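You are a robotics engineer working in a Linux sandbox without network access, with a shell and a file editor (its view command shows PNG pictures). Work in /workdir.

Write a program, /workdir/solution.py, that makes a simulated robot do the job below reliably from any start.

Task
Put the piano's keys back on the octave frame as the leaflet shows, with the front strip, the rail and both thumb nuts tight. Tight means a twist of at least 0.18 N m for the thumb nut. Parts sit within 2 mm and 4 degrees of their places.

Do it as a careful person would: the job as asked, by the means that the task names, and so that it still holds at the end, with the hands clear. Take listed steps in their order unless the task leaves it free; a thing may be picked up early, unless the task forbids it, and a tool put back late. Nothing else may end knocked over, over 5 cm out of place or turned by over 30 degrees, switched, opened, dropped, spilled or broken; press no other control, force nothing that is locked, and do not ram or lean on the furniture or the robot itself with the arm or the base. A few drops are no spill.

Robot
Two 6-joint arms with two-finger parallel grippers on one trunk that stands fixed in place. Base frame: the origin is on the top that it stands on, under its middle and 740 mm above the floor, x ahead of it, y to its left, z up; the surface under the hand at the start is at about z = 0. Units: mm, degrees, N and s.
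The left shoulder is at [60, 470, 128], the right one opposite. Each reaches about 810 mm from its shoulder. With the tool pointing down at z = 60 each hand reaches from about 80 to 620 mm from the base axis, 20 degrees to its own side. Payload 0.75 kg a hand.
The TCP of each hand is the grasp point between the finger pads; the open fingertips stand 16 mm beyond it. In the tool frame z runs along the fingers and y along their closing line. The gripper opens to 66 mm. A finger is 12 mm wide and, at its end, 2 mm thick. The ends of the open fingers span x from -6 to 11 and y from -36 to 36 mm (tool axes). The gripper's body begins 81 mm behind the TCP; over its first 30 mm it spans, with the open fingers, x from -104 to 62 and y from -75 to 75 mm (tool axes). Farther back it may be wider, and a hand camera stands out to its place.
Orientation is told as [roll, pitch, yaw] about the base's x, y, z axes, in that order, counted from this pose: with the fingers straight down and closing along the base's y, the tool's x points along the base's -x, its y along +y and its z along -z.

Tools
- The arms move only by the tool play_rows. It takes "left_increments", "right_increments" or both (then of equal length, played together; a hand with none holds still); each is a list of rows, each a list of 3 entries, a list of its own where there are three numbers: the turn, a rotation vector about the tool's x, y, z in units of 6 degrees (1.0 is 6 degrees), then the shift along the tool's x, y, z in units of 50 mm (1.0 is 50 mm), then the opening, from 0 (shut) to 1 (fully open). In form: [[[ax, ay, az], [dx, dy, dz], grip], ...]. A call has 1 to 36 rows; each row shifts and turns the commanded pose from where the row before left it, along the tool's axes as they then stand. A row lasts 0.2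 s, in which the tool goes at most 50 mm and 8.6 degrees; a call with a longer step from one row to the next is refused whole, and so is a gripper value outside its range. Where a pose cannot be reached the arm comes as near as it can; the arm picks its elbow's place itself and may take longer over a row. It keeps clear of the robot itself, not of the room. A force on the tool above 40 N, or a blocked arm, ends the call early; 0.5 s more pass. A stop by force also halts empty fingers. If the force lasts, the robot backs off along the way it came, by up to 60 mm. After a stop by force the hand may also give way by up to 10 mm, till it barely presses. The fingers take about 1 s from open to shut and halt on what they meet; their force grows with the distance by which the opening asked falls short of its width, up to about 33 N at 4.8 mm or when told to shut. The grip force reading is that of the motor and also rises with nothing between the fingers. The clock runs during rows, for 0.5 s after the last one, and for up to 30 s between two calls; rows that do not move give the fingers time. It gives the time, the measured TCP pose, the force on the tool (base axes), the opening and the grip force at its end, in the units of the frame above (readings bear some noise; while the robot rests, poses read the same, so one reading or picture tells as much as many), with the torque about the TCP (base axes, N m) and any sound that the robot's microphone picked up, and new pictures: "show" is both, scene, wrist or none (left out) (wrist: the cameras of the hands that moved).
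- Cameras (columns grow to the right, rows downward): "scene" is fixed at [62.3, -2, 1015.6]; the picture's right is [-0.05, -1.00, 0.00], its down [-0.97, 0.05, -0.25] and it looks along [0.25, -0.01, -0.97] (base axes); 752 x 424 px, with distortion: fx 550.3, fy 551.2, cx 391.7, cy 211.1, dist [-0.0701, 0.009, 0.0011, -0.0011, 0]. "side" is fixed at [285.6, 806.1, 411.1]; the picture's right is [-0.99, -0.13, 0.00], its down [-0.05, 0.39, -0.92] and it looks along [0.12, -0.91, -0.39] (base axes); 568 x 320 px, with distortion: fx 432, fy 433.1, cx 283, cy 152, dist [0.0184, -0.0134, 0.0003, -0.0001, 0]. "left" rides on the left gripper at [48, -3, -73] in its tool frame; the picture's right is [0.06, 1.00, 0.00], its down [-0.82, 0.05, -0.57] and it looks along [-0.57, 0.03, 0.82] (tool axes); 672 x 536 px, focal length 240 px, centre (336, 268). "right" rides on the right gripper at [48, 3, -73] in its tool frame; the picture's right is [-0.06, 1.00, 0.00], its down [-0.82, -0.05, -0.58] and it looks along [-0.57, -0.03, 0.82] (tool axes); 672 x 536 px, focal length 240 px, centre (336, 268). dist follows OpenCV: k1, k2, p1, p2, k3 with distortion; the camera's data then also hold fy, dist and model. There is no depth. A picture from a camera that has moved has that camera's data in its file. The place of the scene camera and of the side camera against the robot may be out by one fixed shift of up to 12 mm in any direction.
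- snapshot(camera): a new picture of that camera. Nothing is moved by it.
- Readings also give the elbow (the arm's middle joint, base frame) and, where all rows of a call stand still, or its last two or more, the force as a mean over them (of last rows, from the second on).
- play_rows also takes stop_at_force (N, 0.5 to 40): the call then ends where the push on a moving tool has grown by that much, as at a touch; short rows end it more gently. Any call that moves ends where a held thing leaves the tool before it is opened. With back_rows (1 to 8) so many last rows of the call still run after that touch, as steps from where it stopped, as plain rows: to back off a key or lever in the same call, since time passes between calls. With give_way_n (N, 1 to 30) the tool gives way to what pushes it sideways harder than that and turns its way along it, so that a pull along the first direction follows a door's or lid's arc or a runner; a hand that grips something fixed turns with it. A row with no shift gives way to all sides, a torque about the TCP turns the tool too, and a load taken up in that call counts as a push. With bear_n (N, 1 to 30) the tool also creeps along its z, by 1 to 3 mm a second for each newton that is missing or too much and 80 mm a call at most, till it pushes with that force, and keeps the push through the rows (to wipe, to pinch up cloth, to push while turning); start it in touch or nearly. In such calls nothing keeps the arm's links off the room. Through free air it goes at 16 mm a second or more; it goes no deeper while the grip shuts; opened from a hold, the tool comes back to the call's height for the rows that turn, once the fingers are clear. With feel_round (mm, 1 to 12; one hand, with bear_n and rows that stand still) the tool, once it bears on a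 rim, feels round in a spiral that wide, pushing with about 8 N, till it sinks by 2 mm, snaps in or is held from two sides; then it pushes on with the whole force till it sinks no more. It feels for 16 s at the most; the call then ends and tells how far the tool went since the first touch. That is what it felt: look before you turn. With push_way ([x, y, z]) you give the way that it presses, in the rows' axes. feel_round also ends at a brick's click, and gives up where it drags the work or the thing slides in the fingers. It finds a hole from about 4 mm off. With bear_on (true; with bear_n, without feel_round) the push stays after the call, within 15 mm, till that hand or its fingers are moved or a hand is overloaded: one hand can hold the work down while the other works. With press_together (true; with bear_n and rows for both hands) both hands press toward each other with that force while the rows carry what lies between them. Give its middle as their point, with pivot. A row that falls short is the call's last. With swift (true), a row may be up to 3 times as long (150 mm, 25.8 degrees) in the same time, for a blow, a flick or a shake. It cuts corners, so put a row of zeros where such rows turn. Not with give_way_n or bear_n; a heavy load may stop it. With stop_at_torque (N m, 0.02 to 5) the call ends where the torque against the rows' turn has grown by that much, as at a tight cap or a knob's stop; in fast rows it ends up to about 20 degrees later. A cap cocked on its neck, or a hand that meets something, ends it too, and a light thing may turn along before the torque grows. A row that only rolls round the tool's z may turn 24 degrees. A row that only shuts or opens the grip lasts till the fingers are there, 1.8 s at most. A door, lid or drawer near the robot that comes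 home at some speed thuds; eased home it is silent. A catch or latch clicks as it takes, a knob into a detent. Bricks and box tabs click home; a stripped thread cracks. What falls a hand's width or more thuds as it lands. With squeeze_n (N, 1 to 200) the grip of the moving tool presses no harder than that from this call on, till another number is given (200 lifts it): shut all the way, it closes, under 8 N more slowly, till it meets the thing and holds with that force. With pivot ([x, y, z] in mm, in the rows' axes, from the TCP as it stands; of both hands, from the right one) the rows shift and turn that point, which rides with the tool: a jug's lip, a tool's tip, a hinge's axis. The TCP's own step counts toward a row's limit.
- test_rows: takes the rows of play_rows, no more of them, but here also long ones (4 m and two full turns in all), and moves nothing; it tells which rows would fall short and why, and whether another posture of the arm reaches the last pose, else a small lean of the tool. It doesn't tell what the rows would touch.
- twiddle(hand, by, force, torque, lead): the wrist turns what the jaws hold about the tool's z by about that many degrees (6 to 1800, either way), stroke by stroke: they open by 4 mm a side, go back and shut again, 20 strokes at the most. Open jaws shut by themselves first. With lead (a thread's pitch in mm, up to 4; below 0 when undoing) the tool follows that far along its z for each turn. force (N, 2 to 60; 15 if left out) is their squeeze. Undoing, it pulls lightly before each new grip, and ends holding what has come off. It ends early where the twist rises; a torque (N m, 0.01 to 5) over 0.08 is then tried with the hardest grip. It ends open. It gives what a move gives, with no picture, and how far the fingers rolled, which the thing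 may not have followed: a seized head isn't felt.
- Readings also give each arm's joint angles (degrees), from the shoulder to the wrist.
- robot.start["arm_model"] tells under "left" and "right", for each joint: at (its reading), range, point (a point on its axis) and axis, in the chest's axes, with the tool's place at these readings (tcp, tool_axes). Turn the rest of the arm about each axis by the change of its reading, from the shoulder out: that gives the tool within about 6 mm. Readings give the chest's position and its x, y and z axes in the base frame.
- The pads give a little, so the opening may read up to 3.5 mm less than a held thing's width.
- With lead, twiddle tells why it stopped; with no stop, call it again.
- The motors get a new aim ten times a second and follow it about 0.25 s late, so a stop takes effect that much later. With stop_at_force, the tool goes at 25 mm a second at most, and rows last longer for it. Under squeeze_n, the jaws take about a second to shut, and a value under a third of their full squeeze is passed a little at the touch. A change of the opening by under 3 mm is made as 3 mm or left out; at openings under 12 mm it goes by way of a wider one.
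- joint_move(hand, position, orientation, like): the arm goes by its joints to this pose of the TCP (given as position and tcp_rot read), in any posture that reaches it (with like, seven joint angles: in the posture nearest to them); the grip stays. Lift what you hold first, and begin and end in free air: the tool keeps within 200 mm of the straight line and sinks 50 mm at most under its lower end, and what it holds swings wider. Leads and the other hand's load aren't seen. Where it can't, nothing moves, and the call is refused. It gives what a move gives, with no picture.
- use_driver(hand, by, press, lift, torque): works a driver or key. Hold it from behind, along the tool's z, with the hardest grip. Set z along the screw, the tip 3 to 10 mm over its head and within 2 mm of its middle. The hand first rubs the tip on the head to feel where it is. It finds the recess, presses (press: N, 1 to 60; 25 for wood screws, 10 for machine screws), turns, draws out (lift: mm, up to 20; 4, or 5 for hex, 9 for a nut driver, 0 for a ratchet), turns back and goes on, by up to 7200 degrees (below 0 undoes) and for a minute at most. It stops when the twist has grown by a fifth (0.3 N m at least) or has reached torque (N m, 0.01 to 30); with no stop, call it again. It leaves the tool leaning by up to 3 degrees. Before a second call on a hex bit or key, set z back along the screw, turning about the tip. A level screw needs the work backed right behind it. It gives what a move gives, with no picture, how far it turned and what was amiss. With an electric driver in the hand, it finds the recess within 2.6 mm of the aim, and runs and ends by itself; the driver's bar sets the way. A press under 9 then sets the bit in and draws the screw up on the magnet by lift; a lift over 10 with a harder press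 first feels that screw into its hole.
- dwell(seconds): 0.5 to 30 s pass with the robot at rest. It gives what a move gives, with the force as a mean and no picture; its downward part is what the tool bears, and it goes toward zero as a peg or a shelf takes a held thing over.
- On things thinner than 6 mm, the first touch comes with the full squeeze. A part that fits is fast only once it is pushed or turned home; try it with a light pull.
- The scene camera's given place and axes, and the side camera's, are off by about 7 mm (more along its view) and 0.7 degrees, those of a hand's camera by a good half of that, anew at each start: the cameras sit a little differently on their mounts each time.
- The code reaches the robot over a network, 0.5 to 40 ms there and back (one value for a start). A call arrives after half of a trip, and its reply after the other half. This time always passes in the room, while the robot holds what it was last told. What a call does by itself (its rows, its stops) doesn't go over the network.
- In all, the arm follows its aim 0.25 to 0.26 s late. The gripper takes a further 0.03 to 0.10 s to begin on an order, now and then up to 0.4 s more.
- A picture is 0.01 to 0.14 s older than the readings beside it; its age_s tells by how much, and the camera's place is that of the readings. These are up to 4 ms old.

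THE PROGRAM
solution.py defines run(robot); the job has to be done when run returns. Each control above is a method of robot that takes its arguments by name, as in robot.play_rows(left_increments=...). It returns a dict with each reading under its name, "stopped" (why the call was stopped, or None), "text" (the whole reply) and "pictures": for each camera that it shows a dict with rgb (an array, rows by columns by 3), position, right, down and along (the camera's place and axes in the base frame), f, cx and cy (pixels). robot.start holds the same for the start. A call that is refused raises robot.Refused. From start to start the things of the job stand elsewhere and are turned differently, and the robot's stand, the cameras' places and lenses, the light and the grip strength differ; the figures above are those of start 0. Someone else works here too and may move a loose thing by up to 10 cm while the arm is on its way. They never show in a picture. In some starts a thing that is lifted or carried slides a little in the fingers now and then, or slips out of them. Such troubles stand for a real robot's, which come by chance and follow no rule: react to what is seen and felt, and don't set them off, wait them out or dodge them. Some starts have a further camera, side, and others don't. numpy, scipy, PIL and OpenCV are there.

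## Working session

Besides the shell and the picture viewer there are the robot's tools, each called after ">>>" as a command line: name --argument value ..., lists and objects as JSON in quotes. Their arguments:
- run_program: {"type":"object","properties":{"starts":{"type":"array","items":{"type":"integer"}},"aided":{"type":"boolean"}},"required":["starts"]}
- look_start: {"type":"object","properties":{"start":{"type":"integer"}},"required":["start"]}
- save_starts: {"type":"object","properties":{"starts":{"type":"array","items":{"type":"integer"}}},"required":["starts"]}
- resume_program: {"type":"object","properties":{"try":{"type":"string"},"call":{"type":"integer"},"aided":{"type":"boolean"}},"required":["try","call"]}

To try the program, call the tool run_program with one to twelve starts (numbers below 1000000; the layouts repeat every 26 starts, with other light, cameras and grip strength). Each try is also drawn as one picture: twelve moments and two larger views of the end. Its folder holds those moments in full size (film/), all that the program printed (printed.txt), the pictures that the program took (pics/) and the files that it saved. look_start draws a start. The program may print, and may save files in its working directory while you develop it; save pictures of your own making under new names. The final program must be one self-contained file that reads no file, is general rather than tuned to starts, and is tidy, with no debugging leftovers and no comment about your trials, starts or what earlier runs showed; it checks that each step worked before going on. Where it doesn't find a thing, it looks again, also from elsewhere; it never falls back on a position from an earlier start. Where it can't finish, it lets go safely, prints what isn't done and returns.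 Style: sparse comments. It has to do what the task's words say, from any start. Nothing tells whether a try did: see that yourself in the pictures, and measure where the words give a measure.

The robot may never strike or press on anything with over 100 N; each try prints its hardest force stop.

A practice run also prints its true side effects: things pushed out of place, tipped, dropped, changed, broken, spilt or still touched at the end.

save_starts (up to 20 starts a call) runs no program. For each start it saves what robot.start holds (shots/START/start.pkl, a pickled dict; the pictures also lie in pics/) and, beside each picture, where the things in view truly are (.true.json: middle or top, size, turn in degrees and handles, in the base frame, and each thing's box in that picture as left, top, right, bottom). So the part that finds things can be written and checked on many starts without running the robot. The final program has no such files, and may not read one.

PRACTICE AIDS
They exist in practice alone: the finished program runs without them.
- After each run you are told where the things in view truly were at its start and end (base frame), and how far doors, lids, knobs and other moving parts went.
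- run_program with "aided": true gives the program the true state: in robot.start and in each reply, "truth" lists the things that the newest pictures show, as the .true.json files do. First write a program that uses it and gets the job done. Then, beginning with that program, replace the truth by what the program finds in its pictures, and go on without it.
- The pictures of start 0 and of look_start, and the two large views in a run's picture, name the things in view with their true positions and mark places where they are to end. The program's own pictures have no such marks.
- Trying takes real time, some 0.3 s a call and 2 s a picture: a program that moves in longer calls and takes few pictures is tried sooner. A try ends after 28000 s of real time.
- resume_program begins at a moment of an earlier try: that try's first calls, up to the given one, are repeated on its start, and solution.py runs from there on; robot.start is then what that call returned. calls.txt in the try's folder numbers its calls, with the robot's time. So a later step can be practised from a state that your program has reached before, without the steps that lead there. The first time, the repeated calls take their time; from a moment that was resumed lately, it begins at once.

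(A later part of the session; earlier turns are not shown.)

```bash
cd /workdir && cat src/c_view.py src/d_scene.py
```

```text
# ---------------------------------------------------------------- pictures

# The outline of a finger as its camera sees it: (x, y beyond the pad, z) in the tool's axes.
FINGER = np.array([(-36, 12, -70), (-36, 8.5, -50), (0.1, -0.1, 15.2), (10.1, 0.2, 16.2),
                   (18, 23.4, -29.5), (25, 23.4, -40), (25, 300, -40), (-36, 300, -70)])
FINGER_EDGES = np.array([(FINGER[3], (15, 14.5, -12)), (FINGER[2], FINGER[3]), ((-6, 1.6, -1), FINGER[2])])


def resemblance(colours, paint):
    off, (hue, light) = colours - COLOURS[paint], VARIETY[paint].T
    distance = ((off[..., ::2] - off[..., 1:2]) ** 2).sum(-1) / hue ** 2 + (off.mean(-1) / light) ** 2
    return 1 / (1 + (distance / 7) ** 2)


class View:
    def __init__(self, arm, picture):
        self.arm = arm
        q = arm.inverse(camera_pose(picture) @ inv(arm.read_mount), arm.q)
        if q is not None:
            arm.q = q
        self.T = arm.pose @ arm.mount
        self.f, self.middle = picture['f'], np.array([picture['cx'] - 0.5, picture['cy'] + 0.2])
        rgb = picture['rgb'].astype(np.float32)
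        self.size = np.array(rgb.shape[1::-1])
        self.log = np.log(cv2.GaussianBlur(rgb, (0, 0), 0.7) + 25)
        self.light = cv2.GaussianBlur((rgb / 255) ** 1.5, (0, 0), 0.7)
        self.gap = arm.gap
        self.mask_fingers()

    def mask_fingers(self):
        mask = np.zeros(self.size[::-1], np.uint8)
        for s in (-1, 1):
            finger = (FINGER + [0, self.gap / 2, 0]) * [1, s, 1]
            outline = self.project(finger, self.arm.mount)[0].astype(np.int32)
            cv2.fillPoly(mask, [outline], 1)
        mask[[0, -1]] = mask[:, [0, -1]] = 1
        self.clear = cv2.dilate(mask, np.ones((7, 7), np.uint8)) == 0

    def without(self, things):
        """This view with the things blanked out."""
        mask = self.clear.astype(np.uint8)
        for thing in things:
            camera = inv(thing.pose) @ self.T
            for uv, depth in (self.project(points, camera) for points in thing.shape.solids):
                if (depth > 10).any():
                    cv2.fillConvexPoly(mask, cv2.convexHull(uv[depth > 10].astype(np.int32)), 0)
        other = copy.copy(self)
        other.clear = mask > 0
        return other

    def project(self, points, T=None):
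        c = apply(inv(self.T if T is None else T), points)
        return self.middle + self.f * c[:, :2] / np.maximum(c[:, 2:], 1), c[:, 2]

    def shows(self, uv):
        x, y = np.clip(uv, 0, self.size - 1).astype(int).T
        return self.clear[y, x]

    def rays(self, uv):
        return np.c_[(uv - self.middle) / self.f, np.ones(len(uv))] @ self.T[:3, :3].T

    def colours(self, points):
        """The colour at each point of a grid, and whether it is in sight."""
        uv = self.project(points.reshape(-1, 3))[0]
        spots = uv.reshape(*points.shape[:2], 2).clip(-9, 9999).astype(np.float32)
        return cv2.remap(self.log, spots, None, cv2.INTER_LINEAR), self.shows(uv).reshape(points.shape[:2])

    def likeness(self, points, name):
        colours, shown = self.colours(points)
        return (shown * resemblance(colours, PAINT[name])).astype(np.float32)

    def outline(self, points, ways, T=None):
        """Pixels, edge normals, depths, pixels per mm, and how a point's shift moves its edge."""
        T = self.T if T is None else T
        uv, depth = self.project(points, T)
        along = (self.project(points + 0.1 * ways, T)[0] - uv) / 0.1
        scale = norm(along, axis=1) + 1e-9
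        normal = along[:, ::-1] * [1, -1] / scale[:, None]
        slope = np.c_[self.f * normal, -(normal * (uv - self.middle)).sum(1)] @ T[:3, :3].T
        return uv, normal, depth, scale, slope / np.maximum(depth, 1)[:, None]

    def gradients(self, image, uv, normal, steps):
        spots = (uv[:, None] + steps[:, None] * normal[:, None]
                 + np.array([-1.5, 0, 1.5])[:, None, None, None] * (normal[:, ::-1] * [1, -1])[:, None])
        spots = spots.reshape(3 * len(uv), -1, 2).astype(np.float32)
        values = cv2.remap(image, spots, None, cv2.INTER_LINEAR, borderMode=cv2.BORDER_REPLICATE)
        values = values.reshape(3, len(uv), -1, 3).mean(0)
        return values[:, 2:] - values[:, :-2]

    def edge_scores(self, uv, normal, paint_a, paint_b, steps):
        """How much the inner steps along each normal look like an edge from paint b to paint a."""
        hue = np.eye(3) - 0.7 / 3
        seen = self.gradients(self.log, uv, normal, steps) @ hue
        expected = (COLOURS[paint_a] - COLOURS[paint_b]) @ hue
        score = np.einsum('nkc,nc->nk', seen, expected / norm(expected, axis=1, keepdims=True))
        size = norm(seen, axis=2) + 1e-4
        return np.where(EITHER_WAY[paint_a, paint_b, None], size, score * np.maximum(score, 0) / size)

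    def find_edges(self, uv, normal, paint_a, paint_b, reach):
        """How far along its normal each edge lies, and how clear it is."""
        steps, each = np.arange(-reach - 1.5, reach + 1.6, 0.5), np.arange(len(uv))
        score = self.edge_scores(uv, normal, paint_a, paint_b, steps)
        seen = self.gradients(self.light, uv, normal, steps)
        steps = steps[1:-1]
        k = (score * np.exp(-0.5 * (steps / reach) ** 2))[:, 2:-2].argmax(1) + 2
        strength = score[each, k]
        peak = np.einsum('nkc,nc->nk', seen, seen[each, k])
        for _ in range(2):
            k = k + (peak[each, k + 1] > peak[each, k]) - (peak[each, k - 1] > peak[each, k])
            k = np.clip(k, 1, len(steps) - 2)
        a, b, c = (peak[each, k + i] for i in (-1, 0, 1))
        found = steps[k] + 0.5 * np.clip(0.5 * (a - c) / np.minimum(a - 2 * b + c, -1e-12), -1, 1)
        return found, np.clip((strength - 0.015) / 0.06, 0, 1)

    def rough_step(self, uv, normal, paint_a, paint_b, J, doubt, reach=40):
        """Samples the doubt for the step that brings the most edges near their like."""
        scores = self.edge_scores(uv, normal, paint_a, paint_b, np.arange(-reach - 1, reach + 2))
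        scores = np.tanh(scores / 0.2).astype(np.float32)
        scores[:, [0, -1]] = 0
        root = np.linalg.cholesky(doubt)
        J = J @ root
        # Edges that alone tell of some direction count for more.
        leverage = (J * np.linalg.solve(J.T @ J + 100 * np.eye(len(root)), J.T).T).sum(1) ** 0.7
        draws = np.random.default_rng(0).normal(size=(1200, len(root)))
        draws[0] = 0

        def fittest(tries, blur):
            k = np.clip(np.round(J @ tries.T).astype(int) + reach, 0, 2 * reach)
            merit = leverage @ np.take_along_axis(cv2.GaussianBlur(scores, (15, 1), blur), k, 1)
            return tries[np.argsort(-merit / (1 + (tries ** 2).sum(1) / 150))[:12]]

        best = draws[:1]
        for spread, blur in ((1.5, 2.5), (0.8, 2.2), (0.4, 1.8), (0.2, 1.2)):
            best = fittest(best[np.arange(len(draws)) % len(best)] + spread * draws, blur)
        for way in np.tile(np.linalg.eigh(J.T @ J)[1].T[-6:], (2, 1)):
            best = fittest(best[0] + np.linspace(-4, 4, 161)[:, None] * way, 1.5)
        return root @ fittest(best[0] + 0.08 * draws, 0.8)[0]


def solve_edges(J, found, weight, prior, sofar, reach):
    """Robust least squares for the step that moves the model's edges onto the found ones.
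    Also returns its information and each edge's miss."""
    step = np.zeros(J.shape[1])
    noise = max(1.2, reach / 2)
    for i in range(7):
        width = max(0.5, reach / 1.5 / 1.3 ** i)
        w = weight / (1 + ((found - J @ step) / width) ** 2) ** 2 / noise ** 2
        information = J.T @ (J * w[:, None]) + prior
        step = np.linalg.solve(information, J.T @ (w * found) - prior @ sofar)
    return step, information, np.where(weight > 0.1, abs(found - J @ step), np.inf)


def twist_columns(slope, points, centre):
    return np.c_[slope, np.radians(np.cross(points - centre, slope))]


def calibrate_mount(view):
    """Finds where the camera sits on its hand, from the fingertips against the table."""
    points, ways = [], []
    for s in (-1, 1):
        for a, b in (FINGER_EDGES + [0, view.gap / 2, 0]) * [1, s, 1]:
            points.append(a + np.linspace(0.2, 0.8, 10)[:, None] * (b - a))
            ways.append(np.tile(s * (b - a) / norm(b - a), (10, 1)))
    points, ways = np.vstack(points), np.vstack(ways)
    start = view.arm.read_mount
    blue = view.log[..., 2] - 0.7 * view.log[..., 0]
    normal = view.outline(points, ways, start)[1]
    tries = np.mgrid[-13:13:21j, -13:13:21j, -13:13:21j].reshape(3, -1).T
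    uv = view.project((points - tries[:, None]).reshape(-1, 3), start)[0].reshape(len(tries), -1, 2)
    outside, inside = (blue[tuple(np.round(uv + d * normal).astype(int).T[::-1])] for d in (3, -3))
    x = np.r_[tries[(outside - inside).mean(0).argmax()], 0, 0, 0]
    prior = np.diag(np.array([4, 4, 4, 0.35, 0.35, 0.35]) ** -2.0) * 0.1
    table, finger = (np.full(len(points), PAINT[name]) for name in ('table', 'finger'))
    for reach in (5, 3, 2):
        mount = nudged(start, x, start[:3, 3])
        uv, normal, _, _, slope = view.outline(points, ways, mount)
        found, weight = view.find_edges(uv, normal, table, finger, reach)
        J = -twist_columns(slope, points, mount[:3, 3])
        step, _, miss = solve_edges(J, found, weight, prior, x, reach)
        x += step
    if (miss < 1).mean() < 0.7:
        return False
    view.arm.mount = nudged(start, x, start[:3, 3])
    return True


# ---------------------------------------------------------------- the model of the scene

# How far a part may be from where it is believed: shifts and turns in its carrier's axes.
LYING = 3, 3, 0.1, 0.05, 0.05, 2
GUESSED = 7, 7, 0.1, 0.05, 0.05, 2
TUMBLED = 5, 5, 2, 2, 2, 3
OFFERED = 7, 7, 7, 4, 4, 4
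STANDING = 0.3, 0.3, 0.01, 0.01, 0.01, 0.08
SEATED = 0.3, 0.3, 0.3, 0.2, 0.2, 0.15
HELD = 0.3, 0.2, 0.25, 0.3, 1.5, 0.2
JUST_TAKEN = 2, 0.6, 1.2, 0.7, 2, 0.5
SLID = 6, 1.5, 4, 2, 6, 1.5
JUST_SEATED = 0.7, 0.7, 3, 1.5, 1.5, 0.3
ON_STUD = 0.5, 0.5, 2, 0.3, 0.3, 0.1
NUDGED = 3, 3, 0.01, 0.01, 0.01, 1
ASKEW = 3, 3, 9, 4, 4, 2
GOOD_MATCH, POOR_MATCH = 0.6, 0.44
THIN = 0.4
OFFSET_SPREAD = np.array([1, 1, 1, 3, 3, 3.0])


class Scene:
    def __init__(self, arms):
        self.arms = arms
        self.frame = Part('frame', shift(x=300))
        self.mat, self.green = None, np.zeros((0, 3))
        self.parts = []
        self.false_finds = []       # where a part was not as it seemed
        self.enough = GOOD_MATCH    # the least match that counts
        # Covariance of both arms' joint offsets and of the whole layout's x, y and heading.
        self.doubt = np.diag(np.r_[OFFSET_SPREAD, OFFSET_SPREAD, 100, 100, 30] ** 2)

    def note(self, *a):
        pass

    def missing(self, kind):
        kinds = WHITES if kind in WHITES else [kind]
        return sum(STOCK[k] for k in kinds) > sum(p.kind in kinds for p in self.parts)

    def on_mat(self, points, margin=0.0):
        if self.mat is None:
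            return np.ones(len(points), bool)
        place, half = self.mat
        return (abs(apply(inv(place), points)[:, :2]) < half + margin).all(1)

    def cast(self, view, uv, things):
        """Depth, paint and thing (-1 for the ground) at these pixels."""
        eye, rays = view.T[:3, 3], view.rays(uv)
        fall = np.maximum(-rays[:, 2], 1e-3)
        ground = eye + rays * ((eye[2] - MAT_TOP) / fall)[:, None]
        mat, beyond = self.on_mat(ground), norm(ground - self.frame.centre, axis=1) > 600
        depth = (eye[2] - MAT_TOP * mat + 0.5) / fall
        paint, owner = np.select([mat, beyond], [PAINT['mat'], PAINT['room']], PAINT['table']), np.full(len(uv), -1)
        for i, thing in enumerate(things):
            d, p = thing.shape.cast(thing.pose, eye, rays)
            nearer = d < depth
            depth[nearer], paint[nearer], owner[nearer] = d[nearer], p[nearer], i
        return depth, paint, owner

    def edges(self, view, things, others=()):
        """Points on the things' edges that the picture should show, and how sharply."""
        poses = [thing.pose for thing in things]
        points = np.vstack([apply(T, t.shape.points) for t, T in zip(things, poses)])
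        ways = np.vstack([t.shape.ways @ T[:3, :3].T for t, T in zip(things, poses)])
        owner = np.repeat(np.arange(len(things)), [len(t.shape.lots) for t in things])
        lots = np.concatenate([t.shape.lots for t in things])
        uv, normal, depth, scale, slope = view.outline(points, ways)
        k = np.flatnonzero((depth > 20) & view.shows(uv) & (scale > 0.2) & (lots < scale * 0.3))
        spots = uv[k] + np.array([0.3, -0.3, 1.7, -1.7])[:, None, None] * normal[k]
        met, paint, _ = (a.reshape(4, -1) for a in self.cast(view, spots.reshape(-1, 2), [*things, *others]))
        shown = ((abs(met[:2].min(0) - depth[k]) < 0.012 * depth[k])
                 & (paint[0] != paint[1]) & DISTINCT[paint[2], paint[3]])
        k, paint = k[shown], paint[:, shown]
        # An edge is blurred by a thin face beside it, and by what the nut's chamfer mirrors.
        sharpness = np.select([(paint[:2] != paint[2:]).any(0), (paint == PAINT['brass']).any(0)], [THIN, 0.62], 1)
        return points[k], slope[k], owner[k], sharpness, (uv[k], normal[k], paint[2], paint[3])

    def things_for(self, view):
        return [self.frame] + [p for p in self.parts if p.carrier in (None, self.frame, view.arm)]

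    def drift(self, arm):
        """The offsets change as the arm moves. Returns where they are in the covariance."""
        own = slice(0, 6) if arm is self.arms[0] else slice(6, 12)
        moved, keep = inv(arm.last_seen) @ arm.pose, np.ones(15)
        noise = 0.001 + (norm(moved[:3, 3]) + 3 * norm(angles(moved))) / 3e3
        keep[own] = np.sqrt(1 - noise / (noise + OFFSET_SPREAD ** 2))
        self.doubt *= np.outer(keep, keep)
        self.doubt[own, own] += np.diag((1 - keep[own] ** 2) * OFFSET_SPREAD ** 2)
        arm.offset = arm.offset * keep[own]
        arm.last_seen = arm.pose
        return own

    def fit(self, view, free=None, things=None, frame_shift=(0, 0, 0), rough=True, learn=True):
        """Moves the arm's offsets and the things until their edges lie on the picture's. Those in
        free may move by as much as it gives. Returns how well each thing in sight matches, 0 to 1."""
        arm, frame, free = view.arm, self.frame, free or {}
        things = things or self.things_for(view)
        own = self.drift(arm)
        usual = {None: LYING, frame: SEATED, arm: HELD}
        spreads = [free.get(t, STANDING if t is frame else usual[t.carrier]) for t in things]
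        doubt = block_diag(self.doubt, np.diag(np.ravel(spreads) ** 2))
        prior, x = inv(doubt), np.zeros(len(doubt))
        offsets, centre = [a.offset for a in self.arms], frame.centre
        places = {thing: thing.place for thing in things + self.parts}
        blocks = {thing: slice(15 + 6 * i, 21 + 6 * i) for i, thing in enumerate(things)}
        pivots = {t: TIP if t.carrier is arm else apply(t.place, t.shape.centre) for t in things}
        standing = np.array([thing.carrier is not arm for thing in things])

        def assume(x):
            for a, offset, change in zip(self.arms, offsets, (x[:6], x[6:12])):
                a.offset = offset + change
            layout = nudged(np.eye(4), np.r_[x[12:14], 0, 0, 0, x[14]], centre)
            for thing, place in places.items():
                if thing in blocks:
                    place = nudged(place, x[blocks[thing]], pivots[thing])
                thing.place = place if thing.carrier else layout @ place
            view.T = arm.pose @ arm.mount
            return layout

        def linearised():
            assume(x)
            points, slope, owner, sharpness, edges = self.edges(view, things)
            tool, joints = arm.forward(arm.q + arm.offset)
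            J = np.zeros((len(points), len(x)))
            J[:, own] = -twist_columns(slope, points, tool[:3, 3]) @ joints * standing[owner, None]
            J[:, 12:15] = twist_columns(slope, points, centre)[:, [0, 1, 5]] * standing[owner, None]
            crosswise = np.zeros(len(points), bool)
            for i, thing in enumerate(things):
                k = owner == i
                crosswise[k] = np.greater(*abs(slope[k] @ thing.pose[:3, :3]).T[[0, 1]])
                T = thing.carrier.pose if thing.carrier else np.eye(4)
                J[k, blocks[thing]] = twist_columns(slope[k] @ T[:3, :3], apply(inv(T), points[k]), pivots[thing])
                if thing.carrier is frame:
                    J[k, blocks[frame]] = twist_columns(slope[k], points[k], frame.centre)
            return J, owner, crosswise, sharpness, edges

        x[[15, 16, 20]] = frame_shift
        for thing in [None] * rough + [thing for thing in free if thing is not frame]:
            J, owner, *_, edges = linearised()
            k = np.flatnonzero(owner == things.index(thing) if thing else standing[owner])
            k, block = k[::len(k) // 400 + 1], blocks.get(thing, slice(0, 21))
            if len(k) > 10:
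                x[block] += view.rough_step(*(e[k] for e in edges), J[k, block], doubt[block, block])
        for reach in (6, 4, 2.5, 2):
            J, owner, crosswise, sharpness, edges = linearised()
            if len(J) < 12:
                assume(0 * x)
                return {}
            found, clarity = view.find_edges(*edges, reach)
            step, information, miss = solve_edges(J * sharpness[:, None], found * sharpness, clarity, prior, x, reach)
            x += step
        match, thin = {}, sharpness == THIN
        good, weight = miss < np.where(thin, 0.7, 1), TELLING[edges[2], edges[3]] * np.where(thin, 0.4, 1)
        for i, thing in enumerate(things):
            its = np.array([t is thing or (t.carrier is thing and t not in free) for t in things])[owner] * weight
            if its.sum() >= 6:
                slack = 10 if thing is frame else 4 if thing.carrier is arm else 1
                ways = (0.2 + (good @ (its * k) + slack) / (its @ k + slack) for k in (crosswise, ~crosswise))
                match[thing] = min(good @ its / its.sum(), *ways)
        weight *= standing[owner]
        if good @ weight < 0.55 * weight.sum():
            x[:15] = 0
            match = {thing: share for thing, share in match.items() if thing.carrier is arm}
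        elif learn:
            self.doubt = inv(information)[:15, :15]
        for thing in things:
            if match.get(thing, 0) < self.enough or (thing.carrier is frame and thing not in free):
                x[blocks[thing]] = 0
        x[17:20] = 0
        layout = assume(x)
        self.green = apply(layout, self.green)
        self.mat = self.mat and (layout @ self.mat[0], self.mat[1])
        return match
```

```bash
cd /workdir && cat src/e_search.py src/f_plan.py
```

```text
# ---------------------------------------------------------------- finding things

CELL = 2.5
STOCK = {**dict.fromkeys(WHITES, 1), 'black': 5, 'nut': 2, 'rail': 1, 'strip': 1}


def level_grid(centre, half, z):
    y, x = np.mgrid[-half:half + 1, -half:half + 1] * CELL
    return np.dstack([x + centre[0], y + centre[1], z + 0 * x])


def resting(shape, roll=0.0):
    """The pose in which a shape lies on z = 0, its middle over the origin."""
    T = turn(x=roll) @ pose(-shape.centre)
    return shift(z=-min(apply(T, shape.points)[:, 2].min(), apply(T, [0, 0, 0])[2])) @ T


def lies_flat(part):
    return part.pose[2, 2] > 0.995 and part.pose[2, 3] < MAT_TOP + 5


def tipped(part):
    return part.pose[2, 2] < 0.85 if part.kind == 'nut' else quarter_roll(part.pose) != 0


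def top_faces(solids):
    """The two main paints that these (shape, pose) show from above: name, mask and heights on a grid."""
    half = int(max(norm(apply(T, shape.points)[:, :2], axis=1).max() for shape, T in solids) / CELL) + 5
    eye = np.array([0, 0, 1e5])
    rays = (level_grid((0, 0), half, 0).reshape(-1, 3) - eye) / 1e5
    depths, paints = np.array([shape.cast(T, eye, rays) for shape, T in solids]).transpose(1, 0, 2)
    heights = (1e5 - depths.min(0)).reshape(2 * half + 1, -1).clip(0)
    paints = np.where(heights > 0, paints[depths.argmin(0), np.arange(len(rays))].reshape(heights.shape), -1)
    areas = np.bincount(paints[paints >= 0].astype(int))
    return [(list(PAINTS)[p], (paints == p).astype(np.float32), heights)
            for p in np.argsort(-areas)[:2] if areas[p] > 0.12 * areas.max()]


def proposals(view, solids, ground, headings, count, radius=340, least=0.38):
    """Poses, best first, at which the top faces of these (shape, pose) show."""
    centre, layers = view.T[:2, 3] + view.T[:2, 2] * radius / 4, []
    for name, inside, heights in top_faces(solids):
        half = len(inside) // 2
        ring = cv2.dilate(inside, np.ones((9, 9))) - cv2.dilate(inside, np.ones((3, 3)))
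        grid = level_grid(centre, int(radius / CELL), ground + np.median(heights[inside > 0]))
        layers.append((view.likeness(grid, name), inside / inside.sum() - 0.8 * ring / ring.sum()))
    scores = []
    for angle in headings:
        M = cv2.getRotationMatrix2D((half, half), -angle, 1)
        maps = [cv2.filter2D(likeness, -1, cv2.warpAffine(kernel, M, kernel.shape),
                             borderType=cv2.BORDER_CONSTANT) for likeness, kernel in layers]
        scores.append(np.prod(np.maximum(maps, 0), 0) ** (1 / len(maps)))
    best, which = np.max(scores, 0), np.argmax(scores, 0)
    grid = level_grid(centre, int(radius / CELL), ground)
    for _ in range(count):
        at = np.unravel_index(best.argmax(), best.shape)
        if best[at] < least:
            return
        T = pose(grid[at]) @ turn(z=headings[which[at]])
        yield T.copy()
        best[(abs(apply(inv(T), grid)[..., :2]) < [half * CELL / 2, 11]).all(2)] = 0


def note_misfits(view, T):
    """How unlike each white key the one at this pose looks: by its dot, and by where its head sits."""
    across = np.linspace(-20, 20, 41)
    x, y = np.meshgrid(np.linspace(-157, -139, 7), across)
    head = view.likeness(apply(T, np.dstack([x, y, 19.8 + 0 * x])), 'white').mean(1)
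    middle = across[np.convolve(head, np.hanning(31), 'same').argmax()]
    x, y = np.mgrid[-5:5:7j, -5:5:7j]
    white = np.median(view.colours(apply(T, np.dstack([x - 148, y + middle, 19.8 + 0 * x])))[0], (0, 1))
    r, a = np.mgrid[2:7:6j, 0:6.1:20j]
    dot, shown = view.colours(apply(T, np.dstack([DOT_X + r * np.cos(a), middle + r * np.sin(a), 19.8 + 0 * r])))
    if not shown.all() or T[2, 2] < 0.8:
        return np.zeros(len(WHITES))
    tints = np.vstack([dot.mean((0, 1)) - white, COLOURS[[PAINT[n] for n in WHITES]] - COLOURS[PAINT['white']]])
    tints = np.c_[tints - tints.mean(1, keepdims=True), 0.3 * tints.mean(1)]
    tints /= norm(tints, axis=1, keepdims=True) + 1e-6
    misfits = (norm(tints[1:] - tints[0], axis=1) / 0.15) ** 2 + ((middle - np.array([*HEAD_Y.values()])) / 2) ** 2
    return np.minimum(misfits - misfits.min(), 20) * (200 / norm(view.T[:3, 3] - apply(T, [DOT_X, 0, 0]))) ** 3


def name_keys(scene, view):
    """Shares out the free notes among the loose white keys."""
    keys = [p for p in scene.parts if p.kind in WHITES and p.carrier is None]
    free = [i for i, note in enumerate(WHITES) if all(p.kind != note for p in scene.parts if p.carrier)]
    for key in keys:
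        others = [thing for thing in scene.things_for(view) if thing is not key]
        key.misfits = 0.8 * key.misfits + note_misfits(view.without(others), key.pose)
    if keys:
        for i, k in zip(*linear_sum_assignment([key.misfits[free] for key in keys])):
            keys[i].kind = WHITES[free[k]]


def find_frame(scene, view):
    frame = scene.frame
    seated = [p for p in scene.parts if p.carrier is frame]
    solids = [(frame.shape, np.eye(4))] + [(p.shape, p.place) for p in seated]
    for T in proposals(view, solids, 0, np.arange(-60, 61, 3), 3):
        moved = np.r_[T[:2, 3] - frame.pose[:2, 3], heading(T) - heading(frame.pose)]
        match = scene.fit(view, {frame: (5, 5, 0.01, 0.01, 0.01, 2)}, [frame] + seated, moved, rough=False)
        if match.get(frame, 0) > scene.enough:
            return True
    return False


def find_mat(scene, view):
    """Widens the mat's rectangle to the green that this picture shows."""
    grid = level_grid(view.T[:2, 3], 160, MAT_TOP)
    green = cv2.blur(view.likeness(grid, 'mat'), (3, 3)) > 0.5
    green = cv2.morphologyEx(green.astype(np.uint8), cv2.MORPH_OPEN, np.ones((5, 5)))
    scene.green = np.vstack([scene.green, grid[green > 0]])
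    if len(scene.green) > 500:
        centre, size, angle = cv2.minAreaRect(scene.green[:, :2].astype(np.float32))
        quarter = round(angle / 90)
        scene.mat = shift(*centre) @ turn(z=angle - 90 * quarter), np.roll(size, quarter) / 2


def find_parts(scene, view, radius=340):
    """Adds the missing parts that this picture shows."""
    for model in ('D', 'black', 'nut', 'rail', 'strip'):
        shape = SHAPES[model]
        rest = resting(shape)
        headings = np.arange(0, {'nut': 1, 'rail': 180, 'strip': 180}.get(model, 360), 4)
        if not scene.missing(model):
            continue
        for T in proposals(view.without(scene.things_for(view)), [(shape, rest)], MAT_TOP, headings, 9, radius):
            if not scene.on_mat(T[None, :3, 3] + [80, 0, 0], 110)[0]:
                continue
            if not scene.on_mat(T[None, :3, 3], 5)[0]:
                eye = view.T[:3, 3]
                T[:3, 3] += (T[:3, 3] - eye) * MAT_TOP / (eye[2] - MAT_TOP - shape.high[2])
                T[2, 3] = 0
            part = Part(model, T @ rest)
            if confirmed(scene, view, part) and sum(norm(part.centre - p) < 15 for p in scene.false_finds) < 2:
                scene.parts.append(part)
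            if not scene.missing(model):
                break
    name_keys(scene, view)


def in_sight(view, part):
    """Whether most of the part shows, and the ends that tell where it is."""
    shape = part.shape
    along = np.linspace(-0.53, 0.53, 24)[:, None] * (shape.high - shape.low) * [1, 0, 0]
    spine = apply(part.pose, shape.centre + along) + [0, 0, 0.8 * shape.centre[2]]
    shown = view.shows(view.project(spine)[0])
    return shown.mean() > 0.7 and shown[[0, -1]].sum() > (part.kind in ('rail', 'strip'))


def painted(view, part):
    """How well the part's top faces show their paints, where they do so worst."""
    middle, shares = np.r_[part.centre[:2], 0], []
    for name, inside, heights in top_faces([(part.shape, pose(-middle) @ part.pose)]):
        points = level_grid(middle, len(inside) // 2, heights)[cv2.erode(inside, np.ones((3, 3))) > 0]
        points = points[view.shows(view.project(points)[0])]
        if len(points) < 4:
            return 0
        along = points @ part.pose[:3, 0]
        likeness = view.likeness(points[None, along.argsort()], name)[0]
        shares += [piece.mean() for piece in np.array_split(likeness, int(np.ptp(along) / 40) + 1) if len(piece)]
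    return min(shares)


def confirmed(scene, view, part):
    """Fits a proposed part. Returns whether its edges and its colours are there."""
    things = scene.things_for(view)
    rest = view.without(things)
    for _ in range(2 if part.kind in WHITES else 1):
        if not in_sight(rest, part):
            return False
        if part.kind in WHITES:
            misfits = note_misfits(view, part.pose)
            if not misfits.any():
                return False
            part.kind = WHITES[misfits.argmin()]
        share = scene.fit(view, {part: GUESSED}, things + [part], rough=False, learn=False).get(part, 0)
    colours = painted(rest, part)
    if part.kind in (*WHITES, 'black'):
        share = max(share, min(share + 0.2, (share + colours) / 2 - 0.03))
    return in_sight(rest, part) and share > scene.enough and colours > scene.enough - 0.2


def forget_gone(scene, view):
    """Drops the loose parts that should show well and do not."""
    for part in [p for p in scene.parts if p.carrier is None and norm(p.centre[:2] - view.T[:2, 3]) < 220]:
        rest = view.without([thing for thing in scene.things_for(view) if thing is not part])
        if in_sight(rest, part) and painted(rest, part) < 0.2:
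            scene.parts.remove(part)


def gain_in(scene, view):
    """A function of a further part: how many of this picture's pixels it covers, shows in, and newly explains."""
    uv = np.mgrid[:view.size[0]:2, :view.size[1]:2].reshape(2, -1).T
    uv = uv[view.shows(uv)]
    depth, paint, _ = scene.cast(view, uv, scene.things_for(view))
    colours, rays = view.log[uv[:, 1], uv[:, 0]], view.rays(uv)
    before = resemblance(colours, paint)

    def gain(part):
        outline = view.project(apply(part.pose, part.shape.points[::9]))[0]
        k = np.flatnonzero(((uv > outline.min(0) - 3) & (uv < outline.max(0) + 3)).all(1))
        met, paint = part.shape.cast(part.pose, view.T[:3, 3], rays[k])
        front = met < depth[k]
        after = resemblance(colours[k[front]], paint[front])
        return np.array([front.sum(), after.sum(), (after - before[k[front]]).sum()])

    return gain


def settle(scene, views, part):
    """Fits a part that may lie anyhow to several pictures at once. Returns how well it matches."""
    place, centre, x = part.place, part.centre, np.zeros(6)
    axes = np.kron(np.eye(2), place[:3, :3])
    prior = axes / np.square([6, 6, 6, 15, *[15 if part.kind == 'nut' else 4] * 2]) @ axes.T
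    for reach in (8, 6, 5, 4, 2.5, 2):
        rows = []
        for view in views:
            points, slope, _, sharpness, edges = scene.edges(view, [part], scene.things_for(view))
            if len(points) > 10:
                found, clarity = view.find_edges(*edges, reach)
                rows.append((twist_columns(slope, points, centre + x[:3]) * sharpness[:, None], found * sharpness,
                             clarity, TELLING[edges[2], edges[3]] * sharpness))
        if not rows:
            return 0
        J, found, clarity, weight = map(np.concatenate, zip(*rows))
        step, _, miss = solve_edges(J, found, clarity, prior, x, reach)
        x += step
        part.place = nudged(place, x, centre)
    return (miss < 1) @ weight / weight.sum()


def find_fallen(scene, views, kind):
    """The best guess at a part that may lie on its side, upside down or on other things, or None."""
    shape, view, seeds = SHAPES[kind], views[0], []
    gains, rest = [gain_in(scene, v) for v in views], view.without(scene.things_for(view))
    rolls = {'strip': (-45, 0, 45, 90), 'nut': (0, 50, 90)}.get(kind, range(0, 360, 45))
    turns = range(0, 360, 20 if kind == 'nut' else 180)
    for roll, ground in itertools.product(rolls, (0, 12, 22, 32, 44, 56)):
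        lying = resting(shape, roll)
        for T in proposals(rest if ground < 20 else view, [(shape, lying)], ground, range(0, 360, 4), 6, 220, 0.25):
            if scene.on_mat(T[None, :3, 3] + [80, 0, 0], 110)[0]:
                seeds += [Part(kind, T @ turn(z=angle) @ lying) for angle in turns]
    best, most = None, 0
    for part in sorted(seeds, key=lambda p: -sum(gain(p)[2] for gain in gains))[:16]:
        match = settle(scene, views, part)
        covered, shown, explained = sum(gain(part) for gain in gains) + [1, 0, 0]
        scene.note(part, match, covered, shown, explained)
        if (match * explained > most and explained / covered > max(scene.enough + 0.35 - match, 0.15)
                and shown / covered > 0.45 and any(in_sight(v, part) for v in views)):
            best, most = part, match * explained
    return best


# ---------------------------------------------------------------- grips and plans

CARRY = 100.0       # how high a carried part's underside, or an empty hand's tips, travel
FINGER_BODY = np.array([(x, y, FINGER_TIP - h) for h in (0, 3, 6, 9, 13, 18, 26, 36)
                        for x in np.linspace(-0.4 * h, 10 + 0.17 * h, 4)
                        for y in np.linspace(0, 2 + 0.45 * h, 3)])

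# Where a part is held: its width there, the place along it, and how deep the fingertips reach.
HOLDS = {**{note: (13, -95, 12) for note in WHITES}, 'F': (13, -95, 7), 'black': (10, -80, 9),
         'strip': (12, -55, 7), 'rail': (28, -65, 9), 'nut': (28, -1, 13)}


def seats():
    """Name, kind and seat of each part, in the leaflet's order."""
    keys = [(f'key {note}', 'black' if '#' in note else note, shift(BACK_PINS_X, PIN_Y[note], FELT_TOP))
            for note in sorted(NOTES, key=len)]
    return keys + [('front strip', 'strip', shift(SLOT_X, 0, PLATE_TOP) @ turn(z=90)),
                   ('rail', 'rail', shift(STUD_X, 0, RAIL_TOP - SHAPES['rail'].high[2]) @ turn(z=90)),
                   ('left thumb nut', 'nut', shift(STUD_X, STUD_Y, RAIL_TOP) @ turn(z=180)),
                   ('right thumb nut', 'nut', shift(STUD_X, -STUD_Y, RAIL_TOP) @ turn(z=180))]


def alike(kind, T):
    """The poses at which a part looks as it does at T."""
    turns = {'strip': (0, 180), 'rail': (0, 180), 'nut': sorted(range(-150, 181, 30), key=abs)}
    return [T @ turn(z=angle) for angle in turns.get(kind, [0])]


def levelled(part):
    """The part's pose as upright fingers will square it up."""
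    T, middle = part.pose, shift(z=part.shape.centre[2])
    return T @ middle @ turn(x=quarter_roll(T) - roll_of(T)) @ inv(middle)


def grips(kind, final, roll=0):
    """Tool poses in the axes of a part with this roll, best first.
    For its seat a key is held with the camera over its front."""
    width, middle, depth = HOLDS[kind]
    height = SHAPES[kind].high[2]
    rise = (width if roll % 180 else height) / 2 - (7 if roll else depth)
    if kind in ('strip', 'rail'):
        choices = itertools.product([0, 10, -10] + [25, 40, 55] * (not final), [0], range(-20, 11, 10))
    elif kind == 'nut':
        choices = [(0, 0, 0)]
    else:
        choices = itertools.product([0, -12, 12] + [-24, 24] * (not final), [0] + [180] * (not final), [0])
    return [shift(middle + along, 0, height / 2) @ turn(x=-roll) @ shift(z=rise)
            @ turn(z=flip) @ turn(y=lean) @ DOWN @ pose(-TIP)
            for along, flip, lean in sorted(choices, key=lambda c: (c[0] / 30) ** 2 + (c[2] / 15) ** 2 + c[2] / 99)]


def width_in(part, grip):
    return part.shape.high[2] if abs(grip[2, 1]) > 0.7 else HOLDS[part.kind][0]


def finger_room(scene, tool, gap, part):
    """How far the fingers stay from everything but this part."""
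    points = apply(tool, np.vstack([(FINGER_BODY + [0, gap / 2, 0]) * [1, s, 1] for s in (-1, 1)]))
    solids = [(p.shape, p.pose) for p in (scene.frame, *scene.parts) if p is not part]
    return min(shape.distance(apply(inv(T), points)) for shape, T in solids + [(PINS, scene.frame.pose)])


def opening_for(scene, part, place, grip):
    """The opening that keeps the fingers clearest of the part and of its neighbours, and that clearance."""
    width = width_in(part, grip)
    room, gap = max((min(finger_room(scene, place @ grip, width + 2 * spare, part), spare), width + 2 * spare)
                    for spare in (2, 3, 4, 6, 8))
    return gap, room


def within_reach(arm, places, grip, margins):
    """The places at which the arm can work and from which it can lift, those with the least stretch first."""
    for place in sorted(places, key=lambda T: round(norm((T @ grip)[:2, 3] - arm.pivots[0, :2]) / 20)):
        if all(arm.reach(shift(z=z) @ place @ grip, margins) is not None for z in (max(CARRY - place[2, 3], 40), 0)):
            yield place


def carries(scene, part, source, goals, final, margins):
    """Arm, grip and goal with which one hand takes the part from the source to one of the goals,
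    and which of its like poses the source is then taken to be."""
    arms = sorted(scene.arms, key=lambda arm: -arm.sign * (goals[0] @ shift(*part.shape.centre))[1, 3])
    for least in (4, 1) + (0,) * (margins < 2):
        for grip, arm in itertools.product(grips(part.kind, final), arms):
            goal = next(within_reach(arm, goals, grip, margins), None)
            starts = within_reach(arm, alike(part.kind, source), grip, min(margins, 2))
            for start in starts if goal is not None else []:
                if opening_for(scene, part, start, grip)[1] >= least:
                    return arm, grip, goal, start
    return None


def table_spots(scene, part, roll=0, asides=(0, -30, 30)):
    """Free places on the table along the mat's front edge, first where both arms reach."""
    mat, half = scene.mat
    across = apply(inv(mat), [mat[0, 3] - half[0], 0, 0])[1]
    others = [p for p in scene.parts if p is not part]
    lying = shift(part.shape.centre[0] - HOLDS[part.kind][1]) @ resting(part.shape, roll)
    for out, aside, angle in itertools.product((28, 68), asides, [0] if part.kind == 'nut' else [90, -90]):
        middle = apply(mat, [-half[0] - out - 8 * (part.kind == 'nut'), across + aside, 0])
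        spot = shift(*middle[:2]) @ turn(z=heading(mat) + angle) @ lying
        if all(p.shape.distance(apply(inv(p.pose) @ spot, part.shape.points[::9])) > 12 for p in others):
            yield spot


def plan(scene, parts, seat):
    """Part, arm, grip and where the part goes next: its seat, or a spot from which the other arm takes it."""
    for margins, part in itertools.product((3, 2, 1.4), parts):
        goals, source = alike(part.kind, scene.frame.pose @ seat), levelled(part)
        found = carries(scene, part, source, goals, True, margins)
        final = found is not None
        for spot in table_spots(scene, part):
            if not found and carries(scene, part, spot, goals, True, margins):
                found = carries(scene, part, source, [spot], False, margins)
        if found:
            arm, grip, goal, start = found
            part.place = part.place @ inv(source) @ start
            return part, arm, grip, goal, final
    raise Trouble('no arm can take it to its place')


def plan_turning(scene, part):
    """For a tipped part: the arm and grip to lift it, the other arm and its upright grip, and where they meet."""
    roll, source = quarter_roll(part.pose), levelled(part)
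    meetings = [shift(x, 0, 200) @ turn(z=angle) @ turn(x=roll / 2) @ shift(-HOLDS[part.kind][1])
                for x in (290, 330, 250) for angle in (0, 180)]
    for least, (giver, taker), grip in itertools.product(
            (4, 1, 0), itertools.permutations(scene.arms), grips(part.kind, False, roll)):
        if list(within_reach(giver, [source], grip, 2)) and opening_for(scene, part, source, grip)[1] >= least:
            for meeting, other in itertools.product(meetings, grips(part.kind, False)):
                apart = abs(apply(grip, TIP)[0] - apply(other, TIP)[0])
                if (apart > 44 and giver.sign * (meeting @ grip)[1, 2] < 0
                        and all(arm.reach(meeting @ T @ shift(z=z), 2) is not None
                                for arm, T in ((giver, grip), (taker, other)) for z in (0, -90))):
                    return giver, grip, taker, other, meeting
    raise Trouble('no arm can turn it upright')
```

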